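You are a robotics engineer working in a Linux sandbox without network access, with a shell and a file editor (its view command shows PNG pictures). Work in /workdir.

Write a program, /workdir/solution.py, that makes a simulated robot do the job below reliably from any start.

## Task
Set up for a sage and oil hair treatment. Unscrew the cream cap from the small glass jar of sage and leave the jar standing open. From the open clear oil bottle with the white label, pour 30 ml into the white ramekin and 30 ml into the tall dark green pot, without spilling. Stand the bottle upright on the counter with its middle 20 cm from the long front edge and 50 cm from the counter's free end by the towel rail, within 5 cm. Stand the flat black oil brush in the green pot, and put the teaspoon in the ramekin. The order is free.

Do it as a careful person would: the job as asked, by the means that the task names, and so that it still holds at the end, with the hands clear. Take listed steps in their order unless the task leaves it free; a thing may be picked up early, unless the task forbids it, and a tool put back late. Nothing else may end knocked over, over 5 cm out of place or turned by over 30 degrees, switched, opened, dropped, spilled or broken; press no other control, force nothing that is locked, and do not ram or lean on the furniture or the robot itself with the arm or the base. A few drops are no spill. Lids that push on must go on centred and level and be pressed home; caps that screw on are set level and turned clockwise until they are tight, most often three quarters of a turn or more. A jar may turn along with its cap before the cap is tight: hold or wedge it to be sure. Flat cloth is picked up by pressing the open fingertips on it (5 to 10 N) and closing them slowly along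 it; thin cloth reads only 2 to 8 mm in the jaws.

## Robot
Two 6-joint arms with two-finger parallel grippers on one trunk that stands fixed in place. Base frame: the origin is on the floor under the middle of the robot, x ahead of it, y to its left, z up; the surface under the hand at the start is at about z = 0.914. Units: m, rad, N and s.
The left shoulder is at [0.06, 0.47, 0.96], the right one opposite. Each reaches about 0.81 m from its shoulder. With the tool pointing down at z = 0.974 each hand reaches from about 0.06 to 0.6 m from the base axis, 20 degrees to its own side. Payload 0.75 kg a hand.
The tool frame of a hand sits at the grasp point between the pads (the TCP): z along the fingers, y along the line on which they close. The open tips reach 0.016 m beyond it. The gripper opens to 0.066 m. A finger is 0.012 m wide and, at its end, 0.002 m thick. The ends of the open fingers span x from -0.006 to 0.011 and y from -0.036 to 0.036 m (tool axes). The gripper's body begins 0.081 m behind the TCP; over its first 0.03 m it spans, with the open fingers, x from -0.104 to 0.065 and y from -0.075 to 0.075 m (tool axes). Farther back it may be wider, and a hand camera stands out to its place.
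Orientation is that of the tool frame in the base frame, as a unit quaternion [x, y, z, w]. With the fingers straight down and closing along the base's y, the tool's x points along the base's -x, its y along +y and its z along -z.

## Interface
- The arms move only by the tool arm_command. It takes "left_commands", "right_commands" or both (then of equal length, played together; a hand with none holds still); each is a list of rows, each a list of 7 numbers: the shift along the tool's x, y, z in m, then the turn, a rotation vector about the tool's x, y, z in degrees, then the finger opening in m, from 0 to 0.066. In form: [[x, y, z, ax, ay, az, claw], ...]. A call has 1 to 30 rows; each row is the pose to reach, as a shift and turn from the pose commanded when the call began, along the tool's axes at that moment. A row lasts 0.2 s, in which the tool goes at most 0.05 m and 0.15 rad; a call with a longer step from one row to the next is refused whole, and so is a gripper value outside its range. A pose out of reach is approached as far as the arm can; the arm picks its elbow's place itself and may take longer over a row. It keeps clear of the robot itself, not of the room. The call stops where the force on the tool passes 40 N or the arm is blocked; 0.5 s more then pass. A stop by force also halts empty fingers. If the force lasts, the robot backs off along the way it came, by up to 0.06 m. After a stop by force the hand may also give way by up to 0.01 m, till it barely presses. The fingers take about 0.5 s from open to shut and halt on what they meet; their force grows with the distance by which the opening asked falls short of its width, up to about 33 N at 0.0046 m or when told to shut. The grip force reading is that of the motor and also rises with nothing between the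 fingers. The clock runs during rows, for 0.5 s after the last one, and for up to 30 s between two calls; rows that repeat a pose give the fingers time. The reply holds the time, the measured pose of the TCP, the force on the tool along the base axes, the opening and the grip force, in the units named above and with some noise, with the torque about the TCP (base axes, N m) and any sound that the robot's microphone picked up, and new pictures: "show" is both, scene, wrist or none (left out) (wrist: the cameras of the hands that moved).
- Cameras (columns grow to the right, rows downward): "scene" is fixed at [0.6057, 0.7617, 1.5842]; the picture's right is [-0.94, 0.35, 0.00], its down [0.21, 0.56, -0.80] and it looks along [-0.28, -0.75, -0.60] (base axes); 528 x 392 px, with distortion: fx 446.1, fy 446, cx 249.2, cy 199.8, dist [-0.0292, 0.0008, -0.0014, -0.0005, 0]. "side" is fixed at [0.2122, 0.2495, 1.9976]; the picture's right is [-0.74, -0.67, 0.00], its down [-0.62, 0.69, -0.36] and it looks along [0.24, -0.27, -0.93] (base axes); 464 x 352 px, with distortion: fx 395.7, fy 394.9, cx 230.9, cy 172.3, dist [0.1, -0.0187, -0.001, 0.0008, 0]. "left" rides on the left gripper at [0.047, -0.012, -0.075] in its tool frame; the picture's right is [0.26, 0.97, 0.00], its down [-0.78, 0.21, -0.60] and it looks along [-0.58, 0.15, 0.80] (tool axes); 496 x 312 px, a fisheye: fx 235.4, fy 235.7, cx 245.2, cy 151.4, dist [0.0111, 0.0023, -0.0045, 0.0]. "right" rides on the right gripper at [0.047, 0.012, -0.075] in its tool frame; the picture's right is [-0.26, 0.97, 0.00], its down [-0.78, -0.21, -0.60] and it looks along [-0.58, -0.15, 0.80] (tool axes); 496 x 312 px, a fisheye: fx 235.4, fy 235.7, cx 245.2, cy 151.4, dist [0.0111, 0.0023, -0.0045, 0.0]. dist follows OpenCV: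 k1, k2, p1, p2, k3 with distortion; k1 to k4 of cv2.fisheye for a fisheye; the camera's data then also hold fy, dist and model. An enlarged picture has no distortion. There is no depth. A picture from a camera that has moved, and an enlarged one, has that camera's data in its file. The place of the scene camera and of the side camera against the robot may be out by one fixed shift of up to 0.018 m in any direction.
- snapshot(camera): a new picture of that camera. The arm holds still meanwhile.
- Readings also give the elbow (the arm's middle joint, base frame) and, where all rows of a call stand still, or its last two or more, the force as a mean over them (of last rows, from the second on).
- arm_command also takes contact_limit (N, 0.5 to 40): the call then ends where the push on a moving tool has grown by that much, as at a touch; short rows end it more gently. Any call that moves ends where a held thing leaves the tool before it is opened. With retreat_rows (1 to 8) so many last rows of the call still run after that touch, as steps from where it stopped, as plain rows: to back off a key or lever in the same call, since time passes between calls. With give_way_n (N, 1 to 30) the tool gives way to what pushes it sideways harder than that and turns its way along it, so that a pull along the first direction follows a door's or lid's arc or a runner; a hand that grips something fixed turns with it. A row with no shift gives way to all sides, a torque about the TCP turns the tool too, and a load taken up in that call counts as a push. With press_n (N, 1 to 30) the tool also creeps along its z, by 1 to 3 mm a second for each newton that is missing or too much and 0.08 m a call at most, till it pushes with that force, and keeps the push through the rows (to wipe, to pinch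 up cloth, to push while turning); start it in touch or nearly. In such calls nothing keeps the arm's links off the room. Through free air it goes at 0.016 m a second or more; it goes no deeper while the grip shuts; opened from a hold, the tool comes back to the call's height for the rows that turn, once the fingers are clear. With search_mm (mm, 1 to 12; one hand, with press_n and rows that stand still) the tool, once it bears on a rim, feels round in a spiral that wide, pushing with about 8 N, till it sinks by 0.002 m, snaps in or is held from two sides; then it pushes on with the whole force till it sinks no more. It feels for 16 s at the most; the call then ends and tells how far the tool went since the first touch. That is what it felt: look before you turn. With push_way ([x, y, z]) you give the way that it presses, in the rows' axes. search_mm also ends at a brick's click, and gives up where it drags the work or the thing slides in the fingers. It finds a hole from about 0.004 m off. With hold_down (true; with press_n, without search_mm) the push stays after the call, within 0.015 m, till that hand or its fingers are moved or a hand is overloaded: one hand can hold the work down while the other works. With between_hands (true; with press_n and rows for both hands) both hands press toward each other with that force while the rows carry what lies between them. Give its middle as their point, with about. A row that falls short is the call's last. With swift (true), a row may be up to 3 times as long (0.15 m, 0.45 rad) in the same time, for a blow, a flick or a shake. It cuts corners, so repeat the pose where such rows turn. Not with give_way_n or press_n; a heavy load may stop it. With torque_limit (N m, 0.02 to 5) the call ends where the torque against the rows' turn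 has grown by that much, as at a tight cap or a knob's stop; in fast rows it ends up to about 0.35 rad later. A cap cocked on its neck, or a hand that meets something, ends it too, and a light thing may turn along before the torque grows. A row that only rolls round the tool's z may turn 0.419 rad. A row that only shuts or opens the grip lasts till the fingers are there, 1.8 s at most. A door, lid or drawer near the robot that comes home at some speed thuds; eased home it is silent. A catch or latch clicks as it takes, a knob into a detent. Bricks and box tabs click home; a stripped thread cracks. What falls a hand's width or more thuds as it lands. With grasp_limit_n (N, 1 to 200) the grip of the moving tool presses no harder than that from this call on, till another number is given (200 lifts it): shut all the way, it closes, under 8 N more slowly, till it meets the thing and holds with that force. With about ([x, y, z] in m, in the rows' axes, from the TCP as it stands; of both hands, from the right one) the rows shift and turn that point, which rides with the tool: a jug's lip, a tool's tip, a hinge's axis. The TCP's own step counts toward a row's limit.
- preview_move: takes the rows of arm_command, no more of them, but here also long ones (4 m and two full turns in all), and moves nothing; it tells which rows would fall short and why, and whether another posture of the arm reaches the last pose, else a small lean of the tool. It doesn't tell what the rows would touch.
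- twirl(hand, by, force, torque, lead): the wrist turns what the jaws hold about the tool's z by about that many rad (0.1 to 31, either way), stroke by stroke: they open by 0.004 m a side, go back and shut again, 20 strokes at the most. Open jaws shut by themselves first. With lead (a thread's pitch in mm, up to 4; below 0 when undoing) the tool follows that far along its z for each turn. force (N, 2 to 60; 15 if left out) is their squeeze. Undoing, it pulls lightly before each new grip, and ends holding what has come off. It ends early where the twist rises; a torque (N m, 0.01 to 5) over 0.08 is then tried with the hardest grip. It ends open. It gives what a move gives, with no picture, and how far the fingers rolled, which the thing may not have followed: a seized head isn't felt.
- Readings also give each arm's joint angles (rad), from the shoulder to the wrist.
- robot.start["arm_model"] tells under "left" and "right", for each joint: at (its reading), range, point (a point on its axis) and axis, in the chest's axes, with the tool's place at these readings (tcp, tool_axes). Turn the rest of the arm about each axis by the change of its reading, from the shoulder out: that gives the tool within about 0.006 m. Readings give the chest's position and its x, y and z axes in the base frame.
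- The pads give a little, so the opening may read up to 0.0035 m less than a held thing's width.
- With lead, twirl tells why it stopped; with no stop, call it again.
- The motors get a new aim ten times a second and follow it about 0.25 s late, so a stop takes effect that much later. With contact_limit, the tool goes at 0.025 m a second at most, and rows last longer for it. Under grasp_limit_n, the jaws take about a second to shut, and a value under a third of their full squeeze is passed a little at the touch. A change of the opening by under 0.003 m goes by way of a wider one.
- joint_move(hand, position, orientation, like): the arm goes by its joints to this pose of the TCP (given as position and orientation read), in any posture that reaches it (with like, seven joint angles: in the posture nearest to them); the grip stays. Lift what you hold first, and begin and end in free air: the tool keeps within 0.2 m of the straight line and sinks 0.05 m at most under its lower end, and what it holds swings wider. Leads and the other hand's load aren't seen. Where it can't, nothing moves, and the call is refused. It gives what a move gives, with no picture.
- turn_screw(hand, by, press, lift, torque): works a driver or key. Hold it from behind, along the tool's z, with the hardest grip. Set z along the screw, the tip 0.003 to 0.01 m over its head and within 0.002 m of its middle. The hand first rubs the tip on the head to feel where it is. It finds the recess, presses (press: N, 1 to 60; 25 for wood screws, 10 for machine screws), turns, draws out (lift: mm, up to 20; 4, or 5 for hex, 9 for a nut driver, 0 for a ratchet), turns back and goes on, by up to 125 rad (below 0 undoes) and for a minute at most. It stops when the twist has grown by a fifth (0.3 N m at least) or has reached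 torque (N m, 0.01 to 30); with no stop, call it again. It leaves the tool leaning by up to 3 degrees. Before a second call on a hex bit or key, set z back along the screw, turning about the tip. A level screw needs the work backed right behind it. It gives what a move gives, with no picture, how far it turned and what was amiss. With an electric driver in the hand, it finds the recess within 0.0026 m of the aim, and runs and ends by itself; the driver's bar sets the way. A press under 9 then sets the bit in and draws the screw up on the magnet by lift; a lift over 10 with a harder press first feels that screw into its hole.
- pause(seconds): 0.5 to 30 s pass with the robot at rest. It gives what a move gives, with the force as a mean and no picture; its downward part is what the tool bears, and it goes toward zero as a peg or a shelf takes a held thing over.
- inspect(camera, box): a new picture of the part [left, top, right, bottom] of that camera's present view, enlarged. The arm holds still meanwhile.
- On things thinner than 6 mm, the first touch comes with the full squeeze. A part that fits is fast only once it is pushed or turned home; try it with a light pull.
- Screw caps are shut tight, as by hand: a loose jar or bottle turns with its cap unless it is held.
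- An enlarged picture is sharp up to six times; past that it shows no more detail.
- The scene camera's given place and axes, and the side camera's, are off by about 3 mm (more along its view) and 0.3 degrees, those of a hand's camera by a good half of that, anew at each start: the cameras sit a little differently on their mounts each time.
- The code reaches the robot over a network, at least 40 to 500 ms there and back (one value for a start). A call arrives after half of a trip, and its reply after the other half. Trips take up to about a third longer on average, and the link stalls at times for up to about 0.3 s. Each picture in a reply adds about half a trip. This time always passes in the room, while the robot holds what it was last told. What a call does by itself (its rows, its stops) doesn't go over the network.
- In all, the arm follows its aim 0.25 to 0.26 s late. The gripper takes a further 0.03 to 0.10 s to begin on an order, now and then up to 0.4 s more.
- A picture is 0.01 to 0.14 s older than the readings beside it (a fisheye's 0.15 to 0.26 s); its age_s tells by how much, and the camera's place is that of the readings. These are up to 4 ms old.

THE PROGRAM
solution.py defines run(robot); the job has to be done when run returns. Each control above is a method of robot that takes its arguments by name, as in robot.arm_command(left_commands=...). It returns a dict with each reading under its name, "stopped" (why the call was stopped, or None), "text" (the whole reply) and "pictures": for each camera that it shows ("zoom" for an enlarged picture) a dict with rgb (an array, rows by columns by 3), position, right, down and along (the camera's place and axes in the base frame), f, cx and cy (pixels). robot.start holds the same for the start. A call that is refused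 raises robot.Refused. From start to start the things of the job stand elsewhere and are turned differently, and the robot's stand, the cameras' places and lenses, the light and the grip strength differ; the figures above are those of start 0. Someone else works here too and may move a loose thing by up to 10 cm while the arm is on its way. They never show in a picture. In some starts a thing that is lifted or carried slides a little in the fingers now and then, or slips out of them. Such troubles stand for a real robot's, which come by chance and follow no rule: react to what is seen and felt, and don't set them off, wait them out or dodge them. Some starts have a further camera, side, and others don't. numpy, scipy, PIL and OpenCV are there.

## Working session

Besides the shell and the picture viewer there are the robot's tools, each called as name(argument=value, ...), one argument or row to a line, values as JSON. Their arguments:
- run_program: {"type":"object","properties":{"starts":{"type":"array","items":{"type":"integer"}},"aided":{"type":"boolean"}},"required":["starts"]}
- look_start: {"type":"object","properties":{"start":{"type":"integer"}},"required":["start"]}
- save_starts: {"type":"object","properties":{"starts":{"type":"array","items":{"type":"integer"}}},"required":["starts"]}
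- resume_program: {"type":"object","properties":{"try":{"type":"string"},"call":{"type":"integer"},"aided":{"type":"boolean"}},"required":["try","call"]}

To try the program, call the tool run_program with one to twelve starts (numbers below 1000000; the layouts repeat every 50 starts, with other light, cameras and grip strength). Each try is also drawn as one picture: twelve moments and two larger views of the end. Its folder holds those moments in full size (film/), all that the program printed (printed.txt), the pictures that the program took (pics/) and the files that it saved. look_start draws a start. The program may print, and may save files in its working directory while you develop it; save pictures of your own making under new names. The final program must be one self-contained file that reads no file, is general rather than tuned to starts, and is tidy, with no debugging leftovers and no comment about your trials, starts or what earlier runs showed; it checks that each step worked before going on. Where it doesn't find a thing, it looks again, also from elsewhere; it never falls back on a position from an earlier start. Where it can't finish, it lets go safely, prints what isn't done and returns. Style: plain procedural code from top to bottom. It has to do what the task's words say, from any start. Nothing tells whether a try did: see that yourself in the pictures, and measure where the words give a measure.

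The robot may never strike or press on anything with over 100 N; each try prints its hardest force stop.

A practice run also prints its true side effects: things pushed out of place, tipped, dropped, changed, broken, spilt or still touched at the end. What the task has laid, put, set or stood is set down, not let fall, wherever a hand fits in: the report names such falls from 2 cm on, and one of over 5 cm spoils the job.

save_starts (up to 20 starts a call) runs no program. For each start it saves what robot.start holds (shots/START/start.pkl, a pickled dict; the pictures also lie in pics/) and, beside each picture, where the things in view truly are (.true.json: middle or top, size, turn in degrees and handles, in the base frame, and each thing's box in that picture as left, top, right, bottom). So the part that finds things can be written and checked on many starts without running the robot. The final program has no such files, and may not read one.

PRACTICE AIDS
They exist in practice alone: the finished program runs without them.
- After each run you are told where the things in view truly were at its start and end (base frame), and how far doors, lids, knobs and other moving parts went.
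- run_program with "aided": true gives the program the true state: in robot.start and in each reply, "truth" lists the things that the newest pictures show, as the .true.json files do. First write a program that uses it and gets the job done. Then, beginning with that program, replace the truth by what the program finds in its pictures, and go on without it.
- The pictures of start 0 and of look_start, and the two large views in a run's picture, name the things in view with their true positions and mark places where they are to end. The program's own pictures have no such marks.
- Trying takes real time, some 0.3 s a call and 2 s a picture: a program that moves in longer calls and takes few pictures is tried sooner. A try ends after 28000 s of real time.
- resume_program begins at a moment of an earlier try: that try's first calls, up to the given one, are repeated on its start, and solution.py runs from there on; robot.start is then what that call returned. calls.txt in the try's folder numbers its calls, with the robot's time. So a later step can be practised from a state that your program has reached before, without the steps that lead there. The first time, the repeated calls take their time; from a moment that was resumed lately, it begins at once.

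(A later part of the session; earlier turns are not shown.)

```bash
cd /workdir; ls; wc -l src/*; cat src/f_look.py
```

```text
__pycache__
dev
pics
runs
shots
solution.py
src
start0
v
  299 src/a_geom.py
  167 src/b_move.py
  236 src/c_see.py
  330 src/d_find.py
  176 src/e_oil.py
  253 src/f_look.py
  570 src/g_task.py
 2031 total


# ---------------------------------------------------------------- keeping track of the things

THINGS = ("pot", "ramekin", "jar", "bottle", "brush", "spoon")
OUTWARD = {"left": 1, "right": -1}
BRISTLES_START, BRUSH_END = 0.075, 0.1

# Where a hand's camera overlooks the counter: x, y (outward), z, heading from straight out of the shoulder, pitch, roll.
LOOKOUTS = ((0.33, 0.22, 1.12, 0, 90, 0), (0.43, 0.22, 1.12, 0, 78, 90), (0.42, 0.12, 1.12, 0, 65, 0),
            (0.48, 0.08, 1.16, -30, 30, -90), (0.45, 0.16, 1.16, 30, 30, 90), (0.4, 0.16, 1.16, 0, 45, 150))


def heading(hand, point):
    return np.arctan2(point[..., 1] - SHOULDER[hand][1], point[..., 0] - SHOULDER[hand][0])


def overlook(hand):
    """Pictures of the counter from the hand's camera."""
    pictures, side = [], OUTWARD[hand]
    for x, y, z, yaw, pitch, roll in LOOKOUTS:
        point = np.array([x, side * y, z])
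        options = postures(hand, shift(point) @ aim(heading(hand, point) + side * rad(yaw), rad(pitch), -side * rad(roll)))
        if np.isfinite(strain(options).min()):
            travel(hand, options[strain(options).argmin()], tolerance=0.05)
            pictures.append(hand_picture(hand))
    park(hand)
    return pictures


def park(hand):
    if np.abs(joints(hand) - READY).max() > rad(8):
        travel(hand, READY, OPEN, tolerance=0.05)


def survey():
    """Maps the counter, calibrates both arms on the map and finds the things."""
    S.fixed = {camera: prepare(dict(picture, camera=camera, pose=camera_pose(picture)))
               for camera, picture in S.robot.start["pictures"].items() if camera not in HANDS}
    main = "side" if "side" in S.fixed else "scene"
    find_counter(list(S.fixed.values()))
    tiles = [fixed_picture(main, [(x + dx, y + dy, COUNTER) for dx in (-0.13, 0.13) for dy in (-0.17, 0.17)])
             for x in (0.37, 0.62) for y in (-0.42, -0.1, 0.22)]
    tiles = [tile for tile in tiles if tile] + [S.fixed[main]]
    build_map(tiles)
    for camera, picture in S.fixed.items():
        pose = picture["pose"]
        if camera != main and register(picture)[0] < 0.6:
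            picture["pose"] = pose
    views = [picture for hand in HANDS for picture in overlook(hand)]
    if min(len(S.sightings[hand]) for hand in HANDS) < 3:
        raise GiveUp("the hand cameras cannot find their place on the counter")
    place_map(tiles[:-1] + list(S.fixed.values()) + views)
    find_counter(list(S.fixed.values()) + views)
    sharpen_counter(list(S.fixed.values()) + views)
    pictures = [fixed_picture(camera) for camera in S.fixed] + [view for view in views if view["pose"][2, 2] < -0.6]
    for name in THINGS:
        pose = find(name, pictures)
        if pose is not None:
            S.place[name] = pose
    build_map(tiles)


def track(name, pictures):
    """Finds the thing at or near its last place. Tells whether it is found or merely hidden."""
    known = S.place[name]
    pose, quality, share = refit(name, pictures, known)
    hidden = share < 0.15
    if hidden or quality < CLEAR[name] + 0.15:
        elsewhere = find(name, pictures, known, 0.1 + (CLEAR[name] if hidden else quality))
        if elsewhere is None and (hidden or quality < CLEAR[name]):
            return hidden or quality > CLEAR[name] - 0.1
        pose = pose if elsewhere is None else elsewhere
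    if name in ROUND:
        pose[:3, :3] = known[:3, :3]
    S.label_known &= name != "bottle" or norm(pose[:3, 3] - known[:3, 3]) < 0.015
    S.place[name] = pose
    return True


def lose(name):
    S.lost[name] = S.place.pop(name)
    raise GiveUp(f"the {name} is no longer where it was")


def check_place(name, pictures=()):
    """Measures the thing's place anew, in close-ups and in these pictures."""
    if not track(name, close_ups(S.place[name]) + list(pictures)):
        lose(name)


def look_over():
    """Checks with the fixed cameras that the things which they can see have not been moved."""
    pictures = [fixed_picture(camera) for camera in S.fixed]
    for name in sorted(set(S.place) - S.stowed):
        known = S.place[name]
        pose, quality, share = refit(name, pictures, known)
        if share > 0.5 and (quality < CLEAR[name] + 0.1 or norm(pose[:3, 3] - known[:3, 3]) > 0.01):
            track(name, close_ups(S.place[name]))
            if norm(S.place[name][:3, 3] - known[:3, 3]) < (0.03 if name == "bottle" else 0.012):
                S.place[name] = known


def close_ups(pose):
    """Enlarged pictures of the fixed cameras round this place."""
    corners = apply(shift(pose[:3, 3]), np.array(combos([-0.12, 0.12], [-0.12, 0.12], [0, 0.1])).T)
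    return [picture for picture in (fixed_picture(camera, corners) for camera in S.fixed) if picture]


def look_down_on(pose):
    """A picture of this place from a free hand, in a list that is empty if no hand gets there."""
    turn, pitch, height = combos(rad([0, -30, 30]), rad([90, 75, 60, 45]), [0.25, 0.29])
    options = []
    for hand in set(HANDS) - set(S.held):
        poses = shift(*pose[:2, 3], COUNTER) @ aim(heading(hand, pose[:3, 3]) + turn, pitch) @ shift(0, 0, -height / np.sin(pitch))
        cost, q = rate(hand, poses[:, None], OPEN)
        cost += height / np.sin(pitch) / 0.05
        options.append((cost.min(), hand, q[cost.argmin(), 0]))
    cost, hand, q = min(options, default=(np.inf, None, None))
    if np.isinf(cost):
        return []
    travel(hand, q, OPEN, tolerance=0.05)
    picture = hand_picture(hand)
    park(hand)
    return [picture]


def search(name):
    """Looks for a thing spot by spot, from the fixed cameras and from the hands. Tells whether it is found."""
    near = S.lost.get(name)
    spots = [shift(S.edge + 0.14, S.end - y, COUNTER) for y in (0.55, 0.35, 0.15, 0.75)]
    if near is not None:
        spots = [shift(*near[:2, 3], COUNTER)] + sorted(spots, key=lambda spot: norm(spot[:2, 3] - near[:2, 3]))
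    pictures = [fixed_picture(camera) for camera in S.fixed]
    for spot in spots:
        for look in (close_ups, look_down_on):
            pictures += look(spot)
            pose = find(name, pictures, near if spot is spots[0] else None)
            if pose is not None:
                S.place[name] = pose
                S.label_known &= name != "bottle"
                return True
    return False


def need(*names):
    for name in names:
        if name not in S.place and not search(name):
            raise GiveUp(f"the {name} cannot be found")


def look_at(name, hand):
    """Measures the place of the thing in front of the hand anew."""
    picture = hand_picture(hand)
    if name == "bottle":
        if not see_bottle(picture):
            check_place(name)
            if not see_bottle(picture, 0.1):
                lose(name)
        return
    pose, quality, share = refit(name, [picture], S.place[name])
    if quality > CLEAR[name] + 0.15 and share > 0.3:
        S.place[name] = pose
    else:
        check_place(name, [picture])


def see_bottle(picture, credit=0.0):
    """Measures the standing bottle and its label in a picture from its side. Tells whether it is there.

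    A fit that agrees with the known place may be poorer by the credit.
    """
    spread = [0.004, 0.001, 0.002, 0, 0, rad(5)]
    rough, outline_shows = find_shoulder(picture, S.place["bottle"])
    pose = turn_to_label(picture, fit_bottle(picture, turn_to_label(picture, rough), spread)[0])
    starts = [pose] + [shift(rough[:3, 3] - pose[:3, 3] + z * UP) @ pose for z in (-0.003, 0.003)]
    pose, quality = max((fit_bottle(picture, start, spread) for start in starts), key=lambda pair: pair[1])
    if quality + credit * (norm((pose - S.place["bottle"])[:2, 3]) < 0.01) < max(0.83, 1.55 - outline_shows):
        return False
    pose[2, 3] = COUNTER
    S.place["bottle"], S.label_known = pose, True
    return True


def sight_cost(grips):
    """How badly the hand's camera sees the bristles, for poses of the brush in the tool frame."""
    ray = apply(grips, [(BRUSH_END, 0, 0.005)])[..., 0, :] - HAND_CAMERA
    return np.interp(np.degrees(np.arctan2(-ray[..., 0], ray[..., 2])), [0, 52, 56, 62, 72, 75, 80], [30, 12, 2, 0, 0, 12, 30])


def see_bristles(hand, picture):
    """Finds how the held brush has swung and slid, by the step from its dark head to its pale bristles.

    Tells whether they show.
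    """
    def at(image, x, y):
        return sample(picture, image, apply(tool_pose(hand) @ grips, np.c_[x, open_side * y, np.full(len(x), 0.005)]))[0]

    grip, light = S.held[hand][1], np.log(picture["even"][..., 1] + 0.03)
    open_side = -np.sign((inv(grip) @ picture["mount"])[1, 3])
    swing, skew, slide = combos(rad(np.arange(-30, 60, 0.5)), rad(np.arange(-2, 2.1, 0.5)), np.arange(-4, 5) * 0.003)
    grips = PADS @ spin(1, swing) @ spin(2, skew) @ inv(PADS) @ grip @ shift(slide, 0, 0)
    x, y = combos([0.003, 0.01, 0.018], np.linspace(0, 0.014, 5))
    colour = at(picture["colours"], BRISTLES_START + x, y)
    step = np.clip((at(light, BRISTLES_START + x, y) - at(light, BRISTLES_START - x, y)) / 0.7, -1, 1)
    clearness = (step * colour[..., SOLID] * (1 - colour[..., GREEN])).mean(1)
    x, y = np.array([(0.01, 0.0055), (0.03, 0.0055), (0.05, 0.018), (0.06, 0.018), (0.07, 0.018), (0.09, 0.018)]).T
    side = np.tanh(np.abs(at(light, x, y + 0.0015) - at(light, x, y - 0.0015)) / 0.5).mean(1)
    best = (clearness + 0.3 * side - 0.02 * ((slide / 0.005) ** 2 + (skew / rad(1.5)) ** 2) - 0.15 * np.abs(swing)).argmax()
    if clearness[best] > 0.6:
        S.held[hand] = ("brush", grips[best])
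    return clearness[best] > 0.6


def see_held_bottle(picture, expected):
    """The pose of the bottle in the picture of the hand that holds it, where it may have slid down, and how well it fits."""
    pose, quality, miss = fit_label(picture, expected, expected)
    if quality > 0.8 and miss < 0.0003:
        return expected, quality
    quality += 0.02
    for slide in (0, 0.02, 0.04):
        if slide == 0 or quality < 0.85:
            slid = expected @ shift(0, 0, -slide)
            rough = fit_bottle(picture, slid, [0.003, 0.001, 0.007, rad(0.3), rad(2.5), rad(4)])[0]
            fine, share, _ = fit_label(picture, rough, slid)
            if share - 3 * slide > quality:
                pose, quality = fine, share - 3 * slide
    closer, share, _ = fit_label(picture, pose, pose)
    return closer if share > quality + 0.02 else pose, quality


def look_in_hand(hand):
    """Measures how the held thing sits in the fingers."""
    check_grip(hand)
    picture = hand_picture(hand)
    name, grip = S.held[hand]
    tool = tool_pose(hand)
    pose, quality = tool @ grip, 0
    if name == "bottle" and by_neck(grip):
        views = [(view, pose) for view in close_ups(pose)]
        change, quality, _ = fit(name, views, np.array([0.003, 0.002, 0.007, rad(2), rad(10), 0]), inv(grip) @ PADS)
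        pose, quality = pose @ change, quality + 0.15
    elif name == "bottle":
        pose, quality = see_held_bottle(picture, pose)
    elif name == "spoon":
        spread = np.array([0.004, 0.0015, 0.001, 0, rad(4), rad(0.7)])
        change, quality, _ = fit(name, [(picture, pose)], spread, inv(grip) @ PADS, stay=0.1)
        pose = pose @ change
    elif name == "brush" and sight_cost(grip) < 20:
        see_bristles(hand, picture)
    if quality > 0.65:
        S.held[hand] = (name, inv(tool) @ pose)
    return picture
```

```bash
cd /workdir; sed -n 1,400p src/g_task.py
```

```text
# ---------------------------------------------------------------- picking up and putting down

OPENING = {"bottle": OPEN, "jar": OPEN, "open jar": OPEN, "cap": OPEN, "brush": 0.034, "spoon": 0.03}
BACK_OFF = shift(0, 0, np.array([-0.07, -0.035, 0.0]))
CIRCLE = np.arange(24) * np.pi / 12


def handle_grasps(places):
    """Tool poses, in a flat thing's frame, with the fingertips on the counter at these places along its handle."""
    x, yaw, lean = combos(places, [0, np.pi], rad(np.arange(-48, 49, 12)))
    poses = shift(x, 0, 0.006 * np.abs(np.sin(lean)) - 0.001) @ aim(yaw, np.pi / 2 + lean) @ shift(0, 0, -0.016)
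    return poses, 40 * np.abs(x - places[0]) + 0.3 * yaw + 2.5 * lean ** 2


# For each thing: tool poses in its frame, and their costs.
GRASPS = {
    "bottle": (np.r_[shift(0, 0, 0.05) @ aim(np.arange(36) * np.pi / 18, rad(22)) @ shift(0, 0, 0.006),
                     shift(0, 0, 0.078) @ aim(CIRCLE, rad(45)) @ shift(0, 0, 0.003)], np.repeat([0, 4], [36, 24])),
    "jar": (shift(0, 0, 0.093) @ aim(*combos(CIRCLE, rad([80, 65, 50]))), 0),
    "open jar": (shift(0, 0, 0.078) @ aim(*combos(CIRCLE, rad([80, 65, 50]))), 0),
    "spoon": handle_grasps((-0.04, -0.054, -0.02, 0.005)),
    "brush": handle_grasps((-0.04, -0.06, -0.085, -0.005, 0.03)),
}


def reach(hand, plan, look, claw=None):
    """Goes to the start of the plan's cheapest option and looks, until what it sees leaves that option the best."""
    look_over()
    for looks in range(8):
        cost, q = plan()
        miss = np.nan_to_num(inv(tool_pose(hand)) @ tool_pose(hand, q[:, 0]) - np.eye(4), nan=1)
        here = (norm(miss[:, :3, 3], axis=1) < 0.018) & (norm(miss[:, :3, :3], axis=(1, 2)) < 0.2) & (looks > 0)
        best = (cost - 1.5 * looks * here).argmin()
        if np.isinf(cost[best]):
            raise GiveUp(f"the {hand} hand has no room or reach")
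        if here[best]:
            return best, q[best]
        travel(hand, q[best, 0], claw)
        look()
    raise GiveUp("the things keep moving")


def rate_grasps(hand, name, poses, grasps, way_in=BACK_OFF):
    """The cost of each grasp (last axis) of the thing at each of the poses, and the postures."""
    tools = poses[..., None, :, :] @ grasps
    runs = np.concatenate([tools.reshape(-1, 1, 4, 4) @ way_in, shift(0, 0, 0.03) @ tools.reshape(-1, 1, 4, 4)], 1)
    cost, q = rate(hand, runs, OPENING[name], None, (name, "counter"))
    return cost.reshape(tools.shape[:-2]), q


def grasp(hand, name, grasps, extra=lambda: 0, way_in=BACK_OFF):
    """Shuts the fingers on the thing with the best of the grasps. Gives the thing's pose in the tool frame."""
    def plan():
        cost, q = rate_grasps(hand, name, S.place[name], grasps, way_in)
        return cost + extra(), q

    best, _ = reach(hand, plan, lambda: look_at(name, hand), OPENING[name])
    target = S.place[name] @ grasps[best]
    glide(hand, target @ way_in[0], tolerance=0.005)
    glide(hand, target @ shift(0, 0, -0.018 if name in FLAT else -0.04))
    look_at(name, hand)
    moved = (S.place[name] @ grasps[best] - target)[:3, 3]
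    if norm(moved) > 0.012:
        raise GiveUp(f"the {name} has been moved")
    target = shift(moved) @ target
    if name in FLAT:
        touch_down(hand, target)
    else:
        glide(hand, target @ shift(0, 0, -0.03), rounds=2)
        glide(hand, target, step=0.004, tolerance=0.003, rounds=1)
    short = (inv(tool_pose(hand)) @ target)[:3, 3] * [1, 0, 1]
    if not 0.5 * WIDTH[name] < fingers(hand, 0) < WIDTH[name] + 0.006:
        raise GiveUp(f"the fingers missed the {name}")
    return shift(short) @ inv(target) @ S.place[name]


def lift(hand):
    glide(hand, shift(0, 0, 0.03) @ tool_pose(hand), step=0.005, tolerance=0.005)
    look_in_hand(hand)


def pick(hand, name, suits=lambda grips: 0):
    """Picks the thing up and lifts it a little. suits gives the cost of going on with each pose in the tool frame."""
    grasps, awkward = GRASPS[name]
    S.held[hand] = (name, grasp(hand, name, grasps, lambda: awkward + suits(inv(grasps))))
    S.origin.setdefault(name, S.place.pop(name))
    lift(hand)


def pick_cost(hand, name, poses, suits=lambda grips: 0):
    grasps, awkward = GRASPS[name]
    extra = awkward + suits(inv(grasps)) + np.zeros(len(grasps))
    usable = extra < 20
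    return (rate_grasps(hand, name, poses, grasps[usable])[0] + extra[usable]).min(-1, initial=np.inf)


def rate_put(hand, load, targets, rise=0.03, touch=("counter",)):
    """The cost of lowering the load to each target from above and of drawing the open hand back."""
    tools = (targets @ inv(load[1]))[:, None]
    cost, q = rate_postures(hand, shift(0, 0, np.array([rise, rise / 2, 0])) @ tools, WIDTH[load[0]], load, touch)
    usable = np.isfinite(cost).any(0)
    cost[:, usable] += rate_postures(hand, tools[usable] @ BACK_OFF[::-1], OPENING[load[0]], None, touch)[0]
    return cheaper(cost / 2, q)


def hover(hand, options, rise=0.03, into=None):
    """Brings the load over the best of the targets that options() gives with their costs. Gives the tool's pose for it."""
    def plan():
        targets, extra = options()
        cost, q = rate_put(hand, S.held[hand], targets, rise, ("counter", into))
        return cost + extra, q

    def look():
        picture = look_in_hand(hand)
        if into is None:
            look_over()
        else:
            check_place(into, [picture])

    best, _ = reach(hand, plan, look)
    target = options()[0][best] @ inv(S.held[hand][1])
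    glide(hand, shift(0, 0, rise) @ target)
    return target


def let_go(hand, claw):
    """Opens the fingers and draws them straight back, as far as the arm allows."""
    fingers(hand, claw)
    for distance in (0.07, 0.05, 0.03):
        pose = tool_pose(hand) @ shift(0, 0, -distance)
        if within_limits(nearest(postures(hand, pose), joints(hand)), rad(1)):
            glide(hand, pose, tolerance=0.01)
            return


def release(hand):
    name, grip = S.held.pop(hand)
    pose = tool_pose(hand) @ grip
    if name in ROUND:
        pose = shift(*pose[:2, 3], COUNTER) @ spin(2, np.arctan2(pose[1, 0], pose[0, 0]))
    S.place[name] = pose
    let_go(hand, OPENING[name])


def put_down(hand, options):
    touch_down(hand, hover(hand, options))
    release(hand)


def standing_on(spots):
    """Poses of a thing on each of the spots, turned every way."""
    return (shift(spots)[:, None] @ spin(2, CIRCLE)).reshape(-1, 4, 4)


def set_aside(hand, taker=None, suits=lambda grips: 0):
    """Sets the held thing down on a free spot close by; with a taker, so that this hand can pick it up well."""
    name = S.held[hand][0]
    x, y = combos(S.edge + np.arange(0.06, 0.26, 0.03), S.end - np.arange(0.08, 0.9, 0.03))
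    spots = np.stack([x, y, np.full(len(x), COUNTER)], -1)
    spots = spots[room_clearance(spots[:, None] + 0.005 * UP, np.zeros(1), {"counter": 1}) > 0.035]
    if "jar" in S.origin:
        way_back = np.linspace(S.origin["jar"], S.place.get("open jar", S.origin["jar"]), 10)[:, :3, 3]
        spots = spots[norm(spots[:, None] - way_back, axis=-1).min(1) > 0.08]
    far = norm(spots - tool_pose(hand)[:3, 3], axis=1)
    for user in {hand, taker or hand}:
        far += 10 * np.maximum(0, norm(spots - SHOULDER[user], axis=1) - (0.55 if name in FLAT else 0.66))
    found, costs = np.zeros((0, 4, 4)), np.zeros(0)
    for batch in np.array_split(np.argsort(far), 5):
        targets, cost = standing_on(spots[batch]), np.repeat(far[batch], len(CIRCLE))
        putting = rate_put(hand, S.held[hand], targets)[0]
        usable = (putting < 8) & (apply(targets, body_balls(name)[:, :3])[..., 0].min(1) > S.edge + 0.02)
        if taker and usable.any():
            cost[usable] += np.minimum(pick_cost(taker, name, targets[usable], suits), 30)
        found, costs = np.r_[found, targets[usable]], np.r_[costs, cost[usable]]
        if (cost + putting)[usable].min(initial=np.inf) < 3:
            break
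    best = np.argsort(costs)[:150]
    if not np.isfinite(costs).any():
        raise GiveUp(f"there is no room to set the {name} down")
    put_down(hand, lambda: (found[best], costs[best]))


def fetch(hand, name, suits=lambda grips: 0):
    """Gets the thing into this hand in a way that suits, if need be by setting it down elsewhere first."""
    for _ in range(6):
        if S.held:
            holder = next(iter(S.held))
            if holder == hand and np.min(suits(S.held[hand][1][None])) < 9:
                return
            set_aside(holder, hand, suits)
            if holder != hand:
                park(holder)
            continue
        need(name)
        cost = {taker: pick_cost(taker, name, S.place[name]) for taker in HANDS}
        if pick_cost(hand, name, S.place[name], suits) < min(cost.values()) + np.min(suits(inv(GRASPS[name][0]))) + 4:
            pick(hand, name, suits)
        else:
            pick(min(HANDS, key=lambda taker: cost[taker] + (taker != hand)), name)
    raise GiveUp(f"the {name} cannot be taken as needed")


# ---------------------------------------------------------------- the oil

PORTION, SHORTFALL = 30.0, 1.5
SPOUT = np.array([(0, 0, BOTTLE_TOP + 0.008)])


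def pouring_cost(grips):
    """The fingers should be nearly level, and their camera see the label's marks and, through its gap, the oil."""
    angle, unfit = np.degrees(window_angle(grips)), (grips[..., 2, 2] < -0.55) | by_neck(grips)
    return 30 * unfit + S.label_known * np.interp(angle, [12, 20, 32, 45, 55, 75, 85, 92, 96], [11, 6, 3, 0.6, 0, 0, 1.5, 6, 11])


def roll_for(tool, grip, tilt, side):
    """The roll of the wrist, to this side, that gives the bottle the tilt."""
    up, axis = tool[..., 2, :3], grip[:3, 2]
    along, across = up[..., :2] @ axis[:2], up[..., 1] * axis[0] - up[..., 0] * axis[1]
    swing = np.arccos(np.clip((np.cos(tilt) - up[..., 2] * axis[2]) / np.hypot(along, across), -1, 1))
    return np.arctan2(across, along) + side * swing


def pour_options(hand, name, grip, tilt):
    """Places beside the vessel from which a roll of the wrist alone brings the bottle's mouth over it.

    Each option comes in with the bottle upright (postures 0 and 1), levels the fingers (2) and rolls. The more level
    they are, the less the bottle's tilt changes if it swings between them.
    """
    turn, side, lift, back = combos(rad(np.arange(-70, 71, 10)), [-1, 1], [0.0, 0.01, 0.02, 0.03], rad([0, 6, 11, 16]))
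    vessel = S.place[name][:3, 3]
    ahead = inv(grip)[:3, 2]
    upright, level = [spin(2, heading(hand, vessel) + turn) @ spin(1, -pitch) @ spin(2, -np.arctan2(ahead[1], ahead[0]))
                      @ inv(grip) for pitch in (0 * back, back)]
    roll = roll_for(level, grip, tilt, side)
    lip = apply(level @ spin(2, roll) @ grip, SPOUT)[:, 0]
    upright[:, :3, 3] = level[:, :3, 3] = level[:, :3, 3] + vessel + np.outer(HEIGHT[name] + 0.036 + lift, UP) - lip
    runs = np.concatenate([upright[:, None] @ shift(0, 0, np.array([-0.06, 0.0])),
                           level[:, None] @ spin(2, np.outer(roll, np.linspace(0, 1.03, 7)))], 1)
    cost, q = rate(hand, runs, WIDTH["bottle"], ("bottle", grip))
    return cost + 100 * lift + 30 * level[:, 2, 2] ** 2, q


def pouring_hand(name):
    """The hand that pours into the vessel with the most ease; the one that has the bottle keeps it if it can."""
    def cost(hand):
        grip = S.held[hand][1] if hand in S.held and pouring_cost(S.held[hand][1]) < 9 else inv(GRASPS["bottle"][0][0])
        tilt = tilt_for(PORTION) if S.oil else rad(86)
        return pour_options(hand, name, grip, tilt)[0].min() + 3 * (hand != next(iter(S.held), "right"))

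    return min(HANDS, key=cost)


def mouth_miss(hand, name, side):
    """How far from the vessel's middle a roll of the wrist would bring the oil down."""
    tool, grip = tool_pose(hand), S.held[hand][1]
    tipped = tool @ spin(2, roll_for(tool, grip, tilt_for(10), side)) @ grip
    return norm((apply(tipped, SPOUT)[0] - S.place[name][:3, 3])[:2])


def tip(hand, amount, side):
    """Rolls the bottle over until about this amount has run out, and back. Gives its tilt and the time it had it."""
    start = joints(hand)[5]
    for short, speed in ((rad(9), 35), (0, 9)):
        roll_to(hand, joints(hand)[5] + roll_for(tool_pose(hand), S.held[hand][1], tilt_for(amount) - short, side), speed)
    tilt, times = np.arccos((tool_pose(hand) @ S.held[hand][1])[2, 2]), np.arange(0.5, 8, 0.1)
    seconds = times[np.abs(outflow(tilt + S.tilt_error, times) - amount).argmin()]
    call("pause", seconds=float(seconds))
    roll_to(hand, start)
    return tilt, seconds


def gauge(hand, upright, least, most):
    """Takes the tool to the pose that has the bottle upright, lets the oil come to rest and reads how much is left."""
    glide(hand, upright, tolerance=0.004)
    call("pause", seconds=2.0)
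    read_oil(hand, look_in_hand(hand), least, most)


def pour_some(hand, name, amount, side, upright):
    """Pours about this amount, reads from the level how much it was and learns from that."""
    S.filling, before = name, S.oil
    tilt, seconds = tip(hand, amount, side)
    errors = S.tilt_error + rad(np.linspace(-2, 2, 201))
    amounts = outflow(tilt + errors, seconds)
    gauge(hand, upright, before - amounts[-1] - 2, before - amounts[0] + 2)
    gone = before - S.oil
    S.tilt_error = errors[np.argmin(((amounts - gone) / (0.8 + 0.08 * gone)) ** 2 + ((errors - errors[100]) / rad(0.3)) ** 2)]


def pour(name):
    """Pours the portion in ever smaller goes."""
    def look():
        check_place(name, [look_in_hand(hand)])

    if S.poured[name] > PORTION - SHORTFALL:
        return
    need(name)
    hand = pouring_hand(name)
    fetch(hand, "bottle", pouring_cost)
    side = None
    for _ in range(16):
        missing = PORTION - S.poured[name]
        if side is None or mouth_miss(hand, name, side) > 0.008:
            tilt = tilt_for(missing) if S.oil else rad(86)
            _, q = reach(hand, lambda: pour_options(hand, name, S.held[hand][1], tilt), look)
            side, (upright, level) = np.sign(q[-1, 5] - q[2, 5]), tool_pose(hand, q[1:3])
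            gauge(hand, upright, *((S.oil - (35 if S.filling else 6), S.oil + 6) if S.oil else (95, 145)))
        else:
            pour_some(hand, name, 0.6 * (missing + 1), side, upright)
        if S.poured[name] > PORTION - SHORTFALL:
            return
        glide(hand, level, tolerance=0.002)
        look()
    raise GiveUp("the oil does not run as it should")


def bottle_goal():
    return np.array([S.edge + 0.2, S.end - 0.5, COUNTER])


def near_goal(goal, turns):
    """Poses of a thing at and round its goal, turned by these angles, and their costs."""
    x, y, turn = combos(np.arange(-2, 3) * 0.0125, np.arange(-2, 3) * 0.0125, turns)
    off = np.hypot(x, y)
    return (shift(x, y, 0) @ goal @ spin(2, turn))[off < 0.03], (off[off < 0.03] / 0.012) ** 2


def stand_bottle():
    targets, cost = near_goal(shift(bottle_goal()), CIRCLE)
    for _ in range(3):
        if "bottle" in S.place:
            check_place("bottle")
            if norm(S.place["bottle"][:3, 3] - bottle_goal()) < 0.037:
                return
        hand = next(iter(S.held), "right")
        if hand == "left" and (rate_put(hand, S.held[hand], targets)[0] + cost).min() > 5:
            hand = "right"
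        fetch(hand, "bottle")
        put_down(hand, lambda: (targets, cost))
        park(hand)
    raise GiveUp("the bottle does not stay at its place")


# ---------------------------------------------------------------- the spoon and the brush

def spoon_targets():
    """The bowl on the ramekin's floor near the far wall and the handle just over the rim, with each pose's cost."""
    yaw, roll = combos(np.arange(18) * np.pi / 9, rad([0, -20, 20, -38, 38, -55, 55]))
    bowl = shift(S.place["ramekin"][:3, 3]) @ spin(2, yaw) @ shift(0.008, 0, 0.024)
    return bowl @ spin(1, rad(30)) @ spin(0, roll) @ shift(-0.046, 0, -0.009), 2.5 * roll ** 2


def brush_targets():
    """The bristles on the pot's floor and the handle leaning toward the rim, with each pose's cost."""
    yaw, lean = combos(np.arange(24) * np.pi / 12, [1, -1])
    foot = shift(S.place["pot"][:3, 3]) @ spin(2, yaw) @ shift(0.007 * lean, 0, 0.012)
    return foot @ spin(1, np.pi / 2 - lean * rad(11)) @ shift(-0.1, 0, -0.004), 0.3 * (lean < 0)


def put_costs(hand, name, targets, rise=0.03, into=None):
    """The function that gives, for poses of the thing in the tool frame, the cost of putting it on the best target."""
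    poses, extra = targets
    touch = ("counter", into, name)
    return lambda grips: (np.array([(rate_put(hand, (name, grip), poses, rise, touch)[0] + extra).min() for grip in grips])
                          + (name == "brush") * sight_cost(grips))


def enters_pot(hand, pose):
    """Tells whether the brush's bristles are seen over the pot's opening, and again inside it after a first dip."""
    for dip in (0.0, 0.035):
        glide(hand, shift(0, 0, -dip) @ pose, step=0.006, tolerance=0.003)
        seen = see_bristles(hand, hand_picture(hand))
        end = apply(tool_pose(hand) @ S.held[hand][1], [(BRUSH_END, 0, 0.005)])[0]
        if not seen or norm((end - S.place["pot"][:3, 3])[:2]) > 0.016 + 0.2 * dip:
            glide(hand, pose, tolerance=0.005)
            return False
    return True


def put_into(hand, vessel, targets, rise):
    for _ in range(3):
        target = hover(hand, targets, rise, vessel)
        if vessel != "pot" or enters_pot(hand, shift(0, 0, rise) @ target):
            break
    else:
        raise GiveUp("the brush does not find the pot's opening")
    glide(hand, shift(0, 0, 0.012) @ target, rounds=3)
    glide(hand, target, step=0.004, rounds=0)
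    pressed = tool_pose(hand)[2, 3] - target[2, 3] - 0.003
    if pressed > 0.002:
        glide(hand, shift(0, 0, pressed) @ tool_pose(hand), rounds=0)
    release(hand)


def stow(name, vessel, targets, rise):
    """Puts the spoon in the ramekin or the brush in the pot. If it is nowhere on the counter, it may be in there."""
    need(vessel)
    if name not in S.stowed and (name in S.place or search(name)):
```

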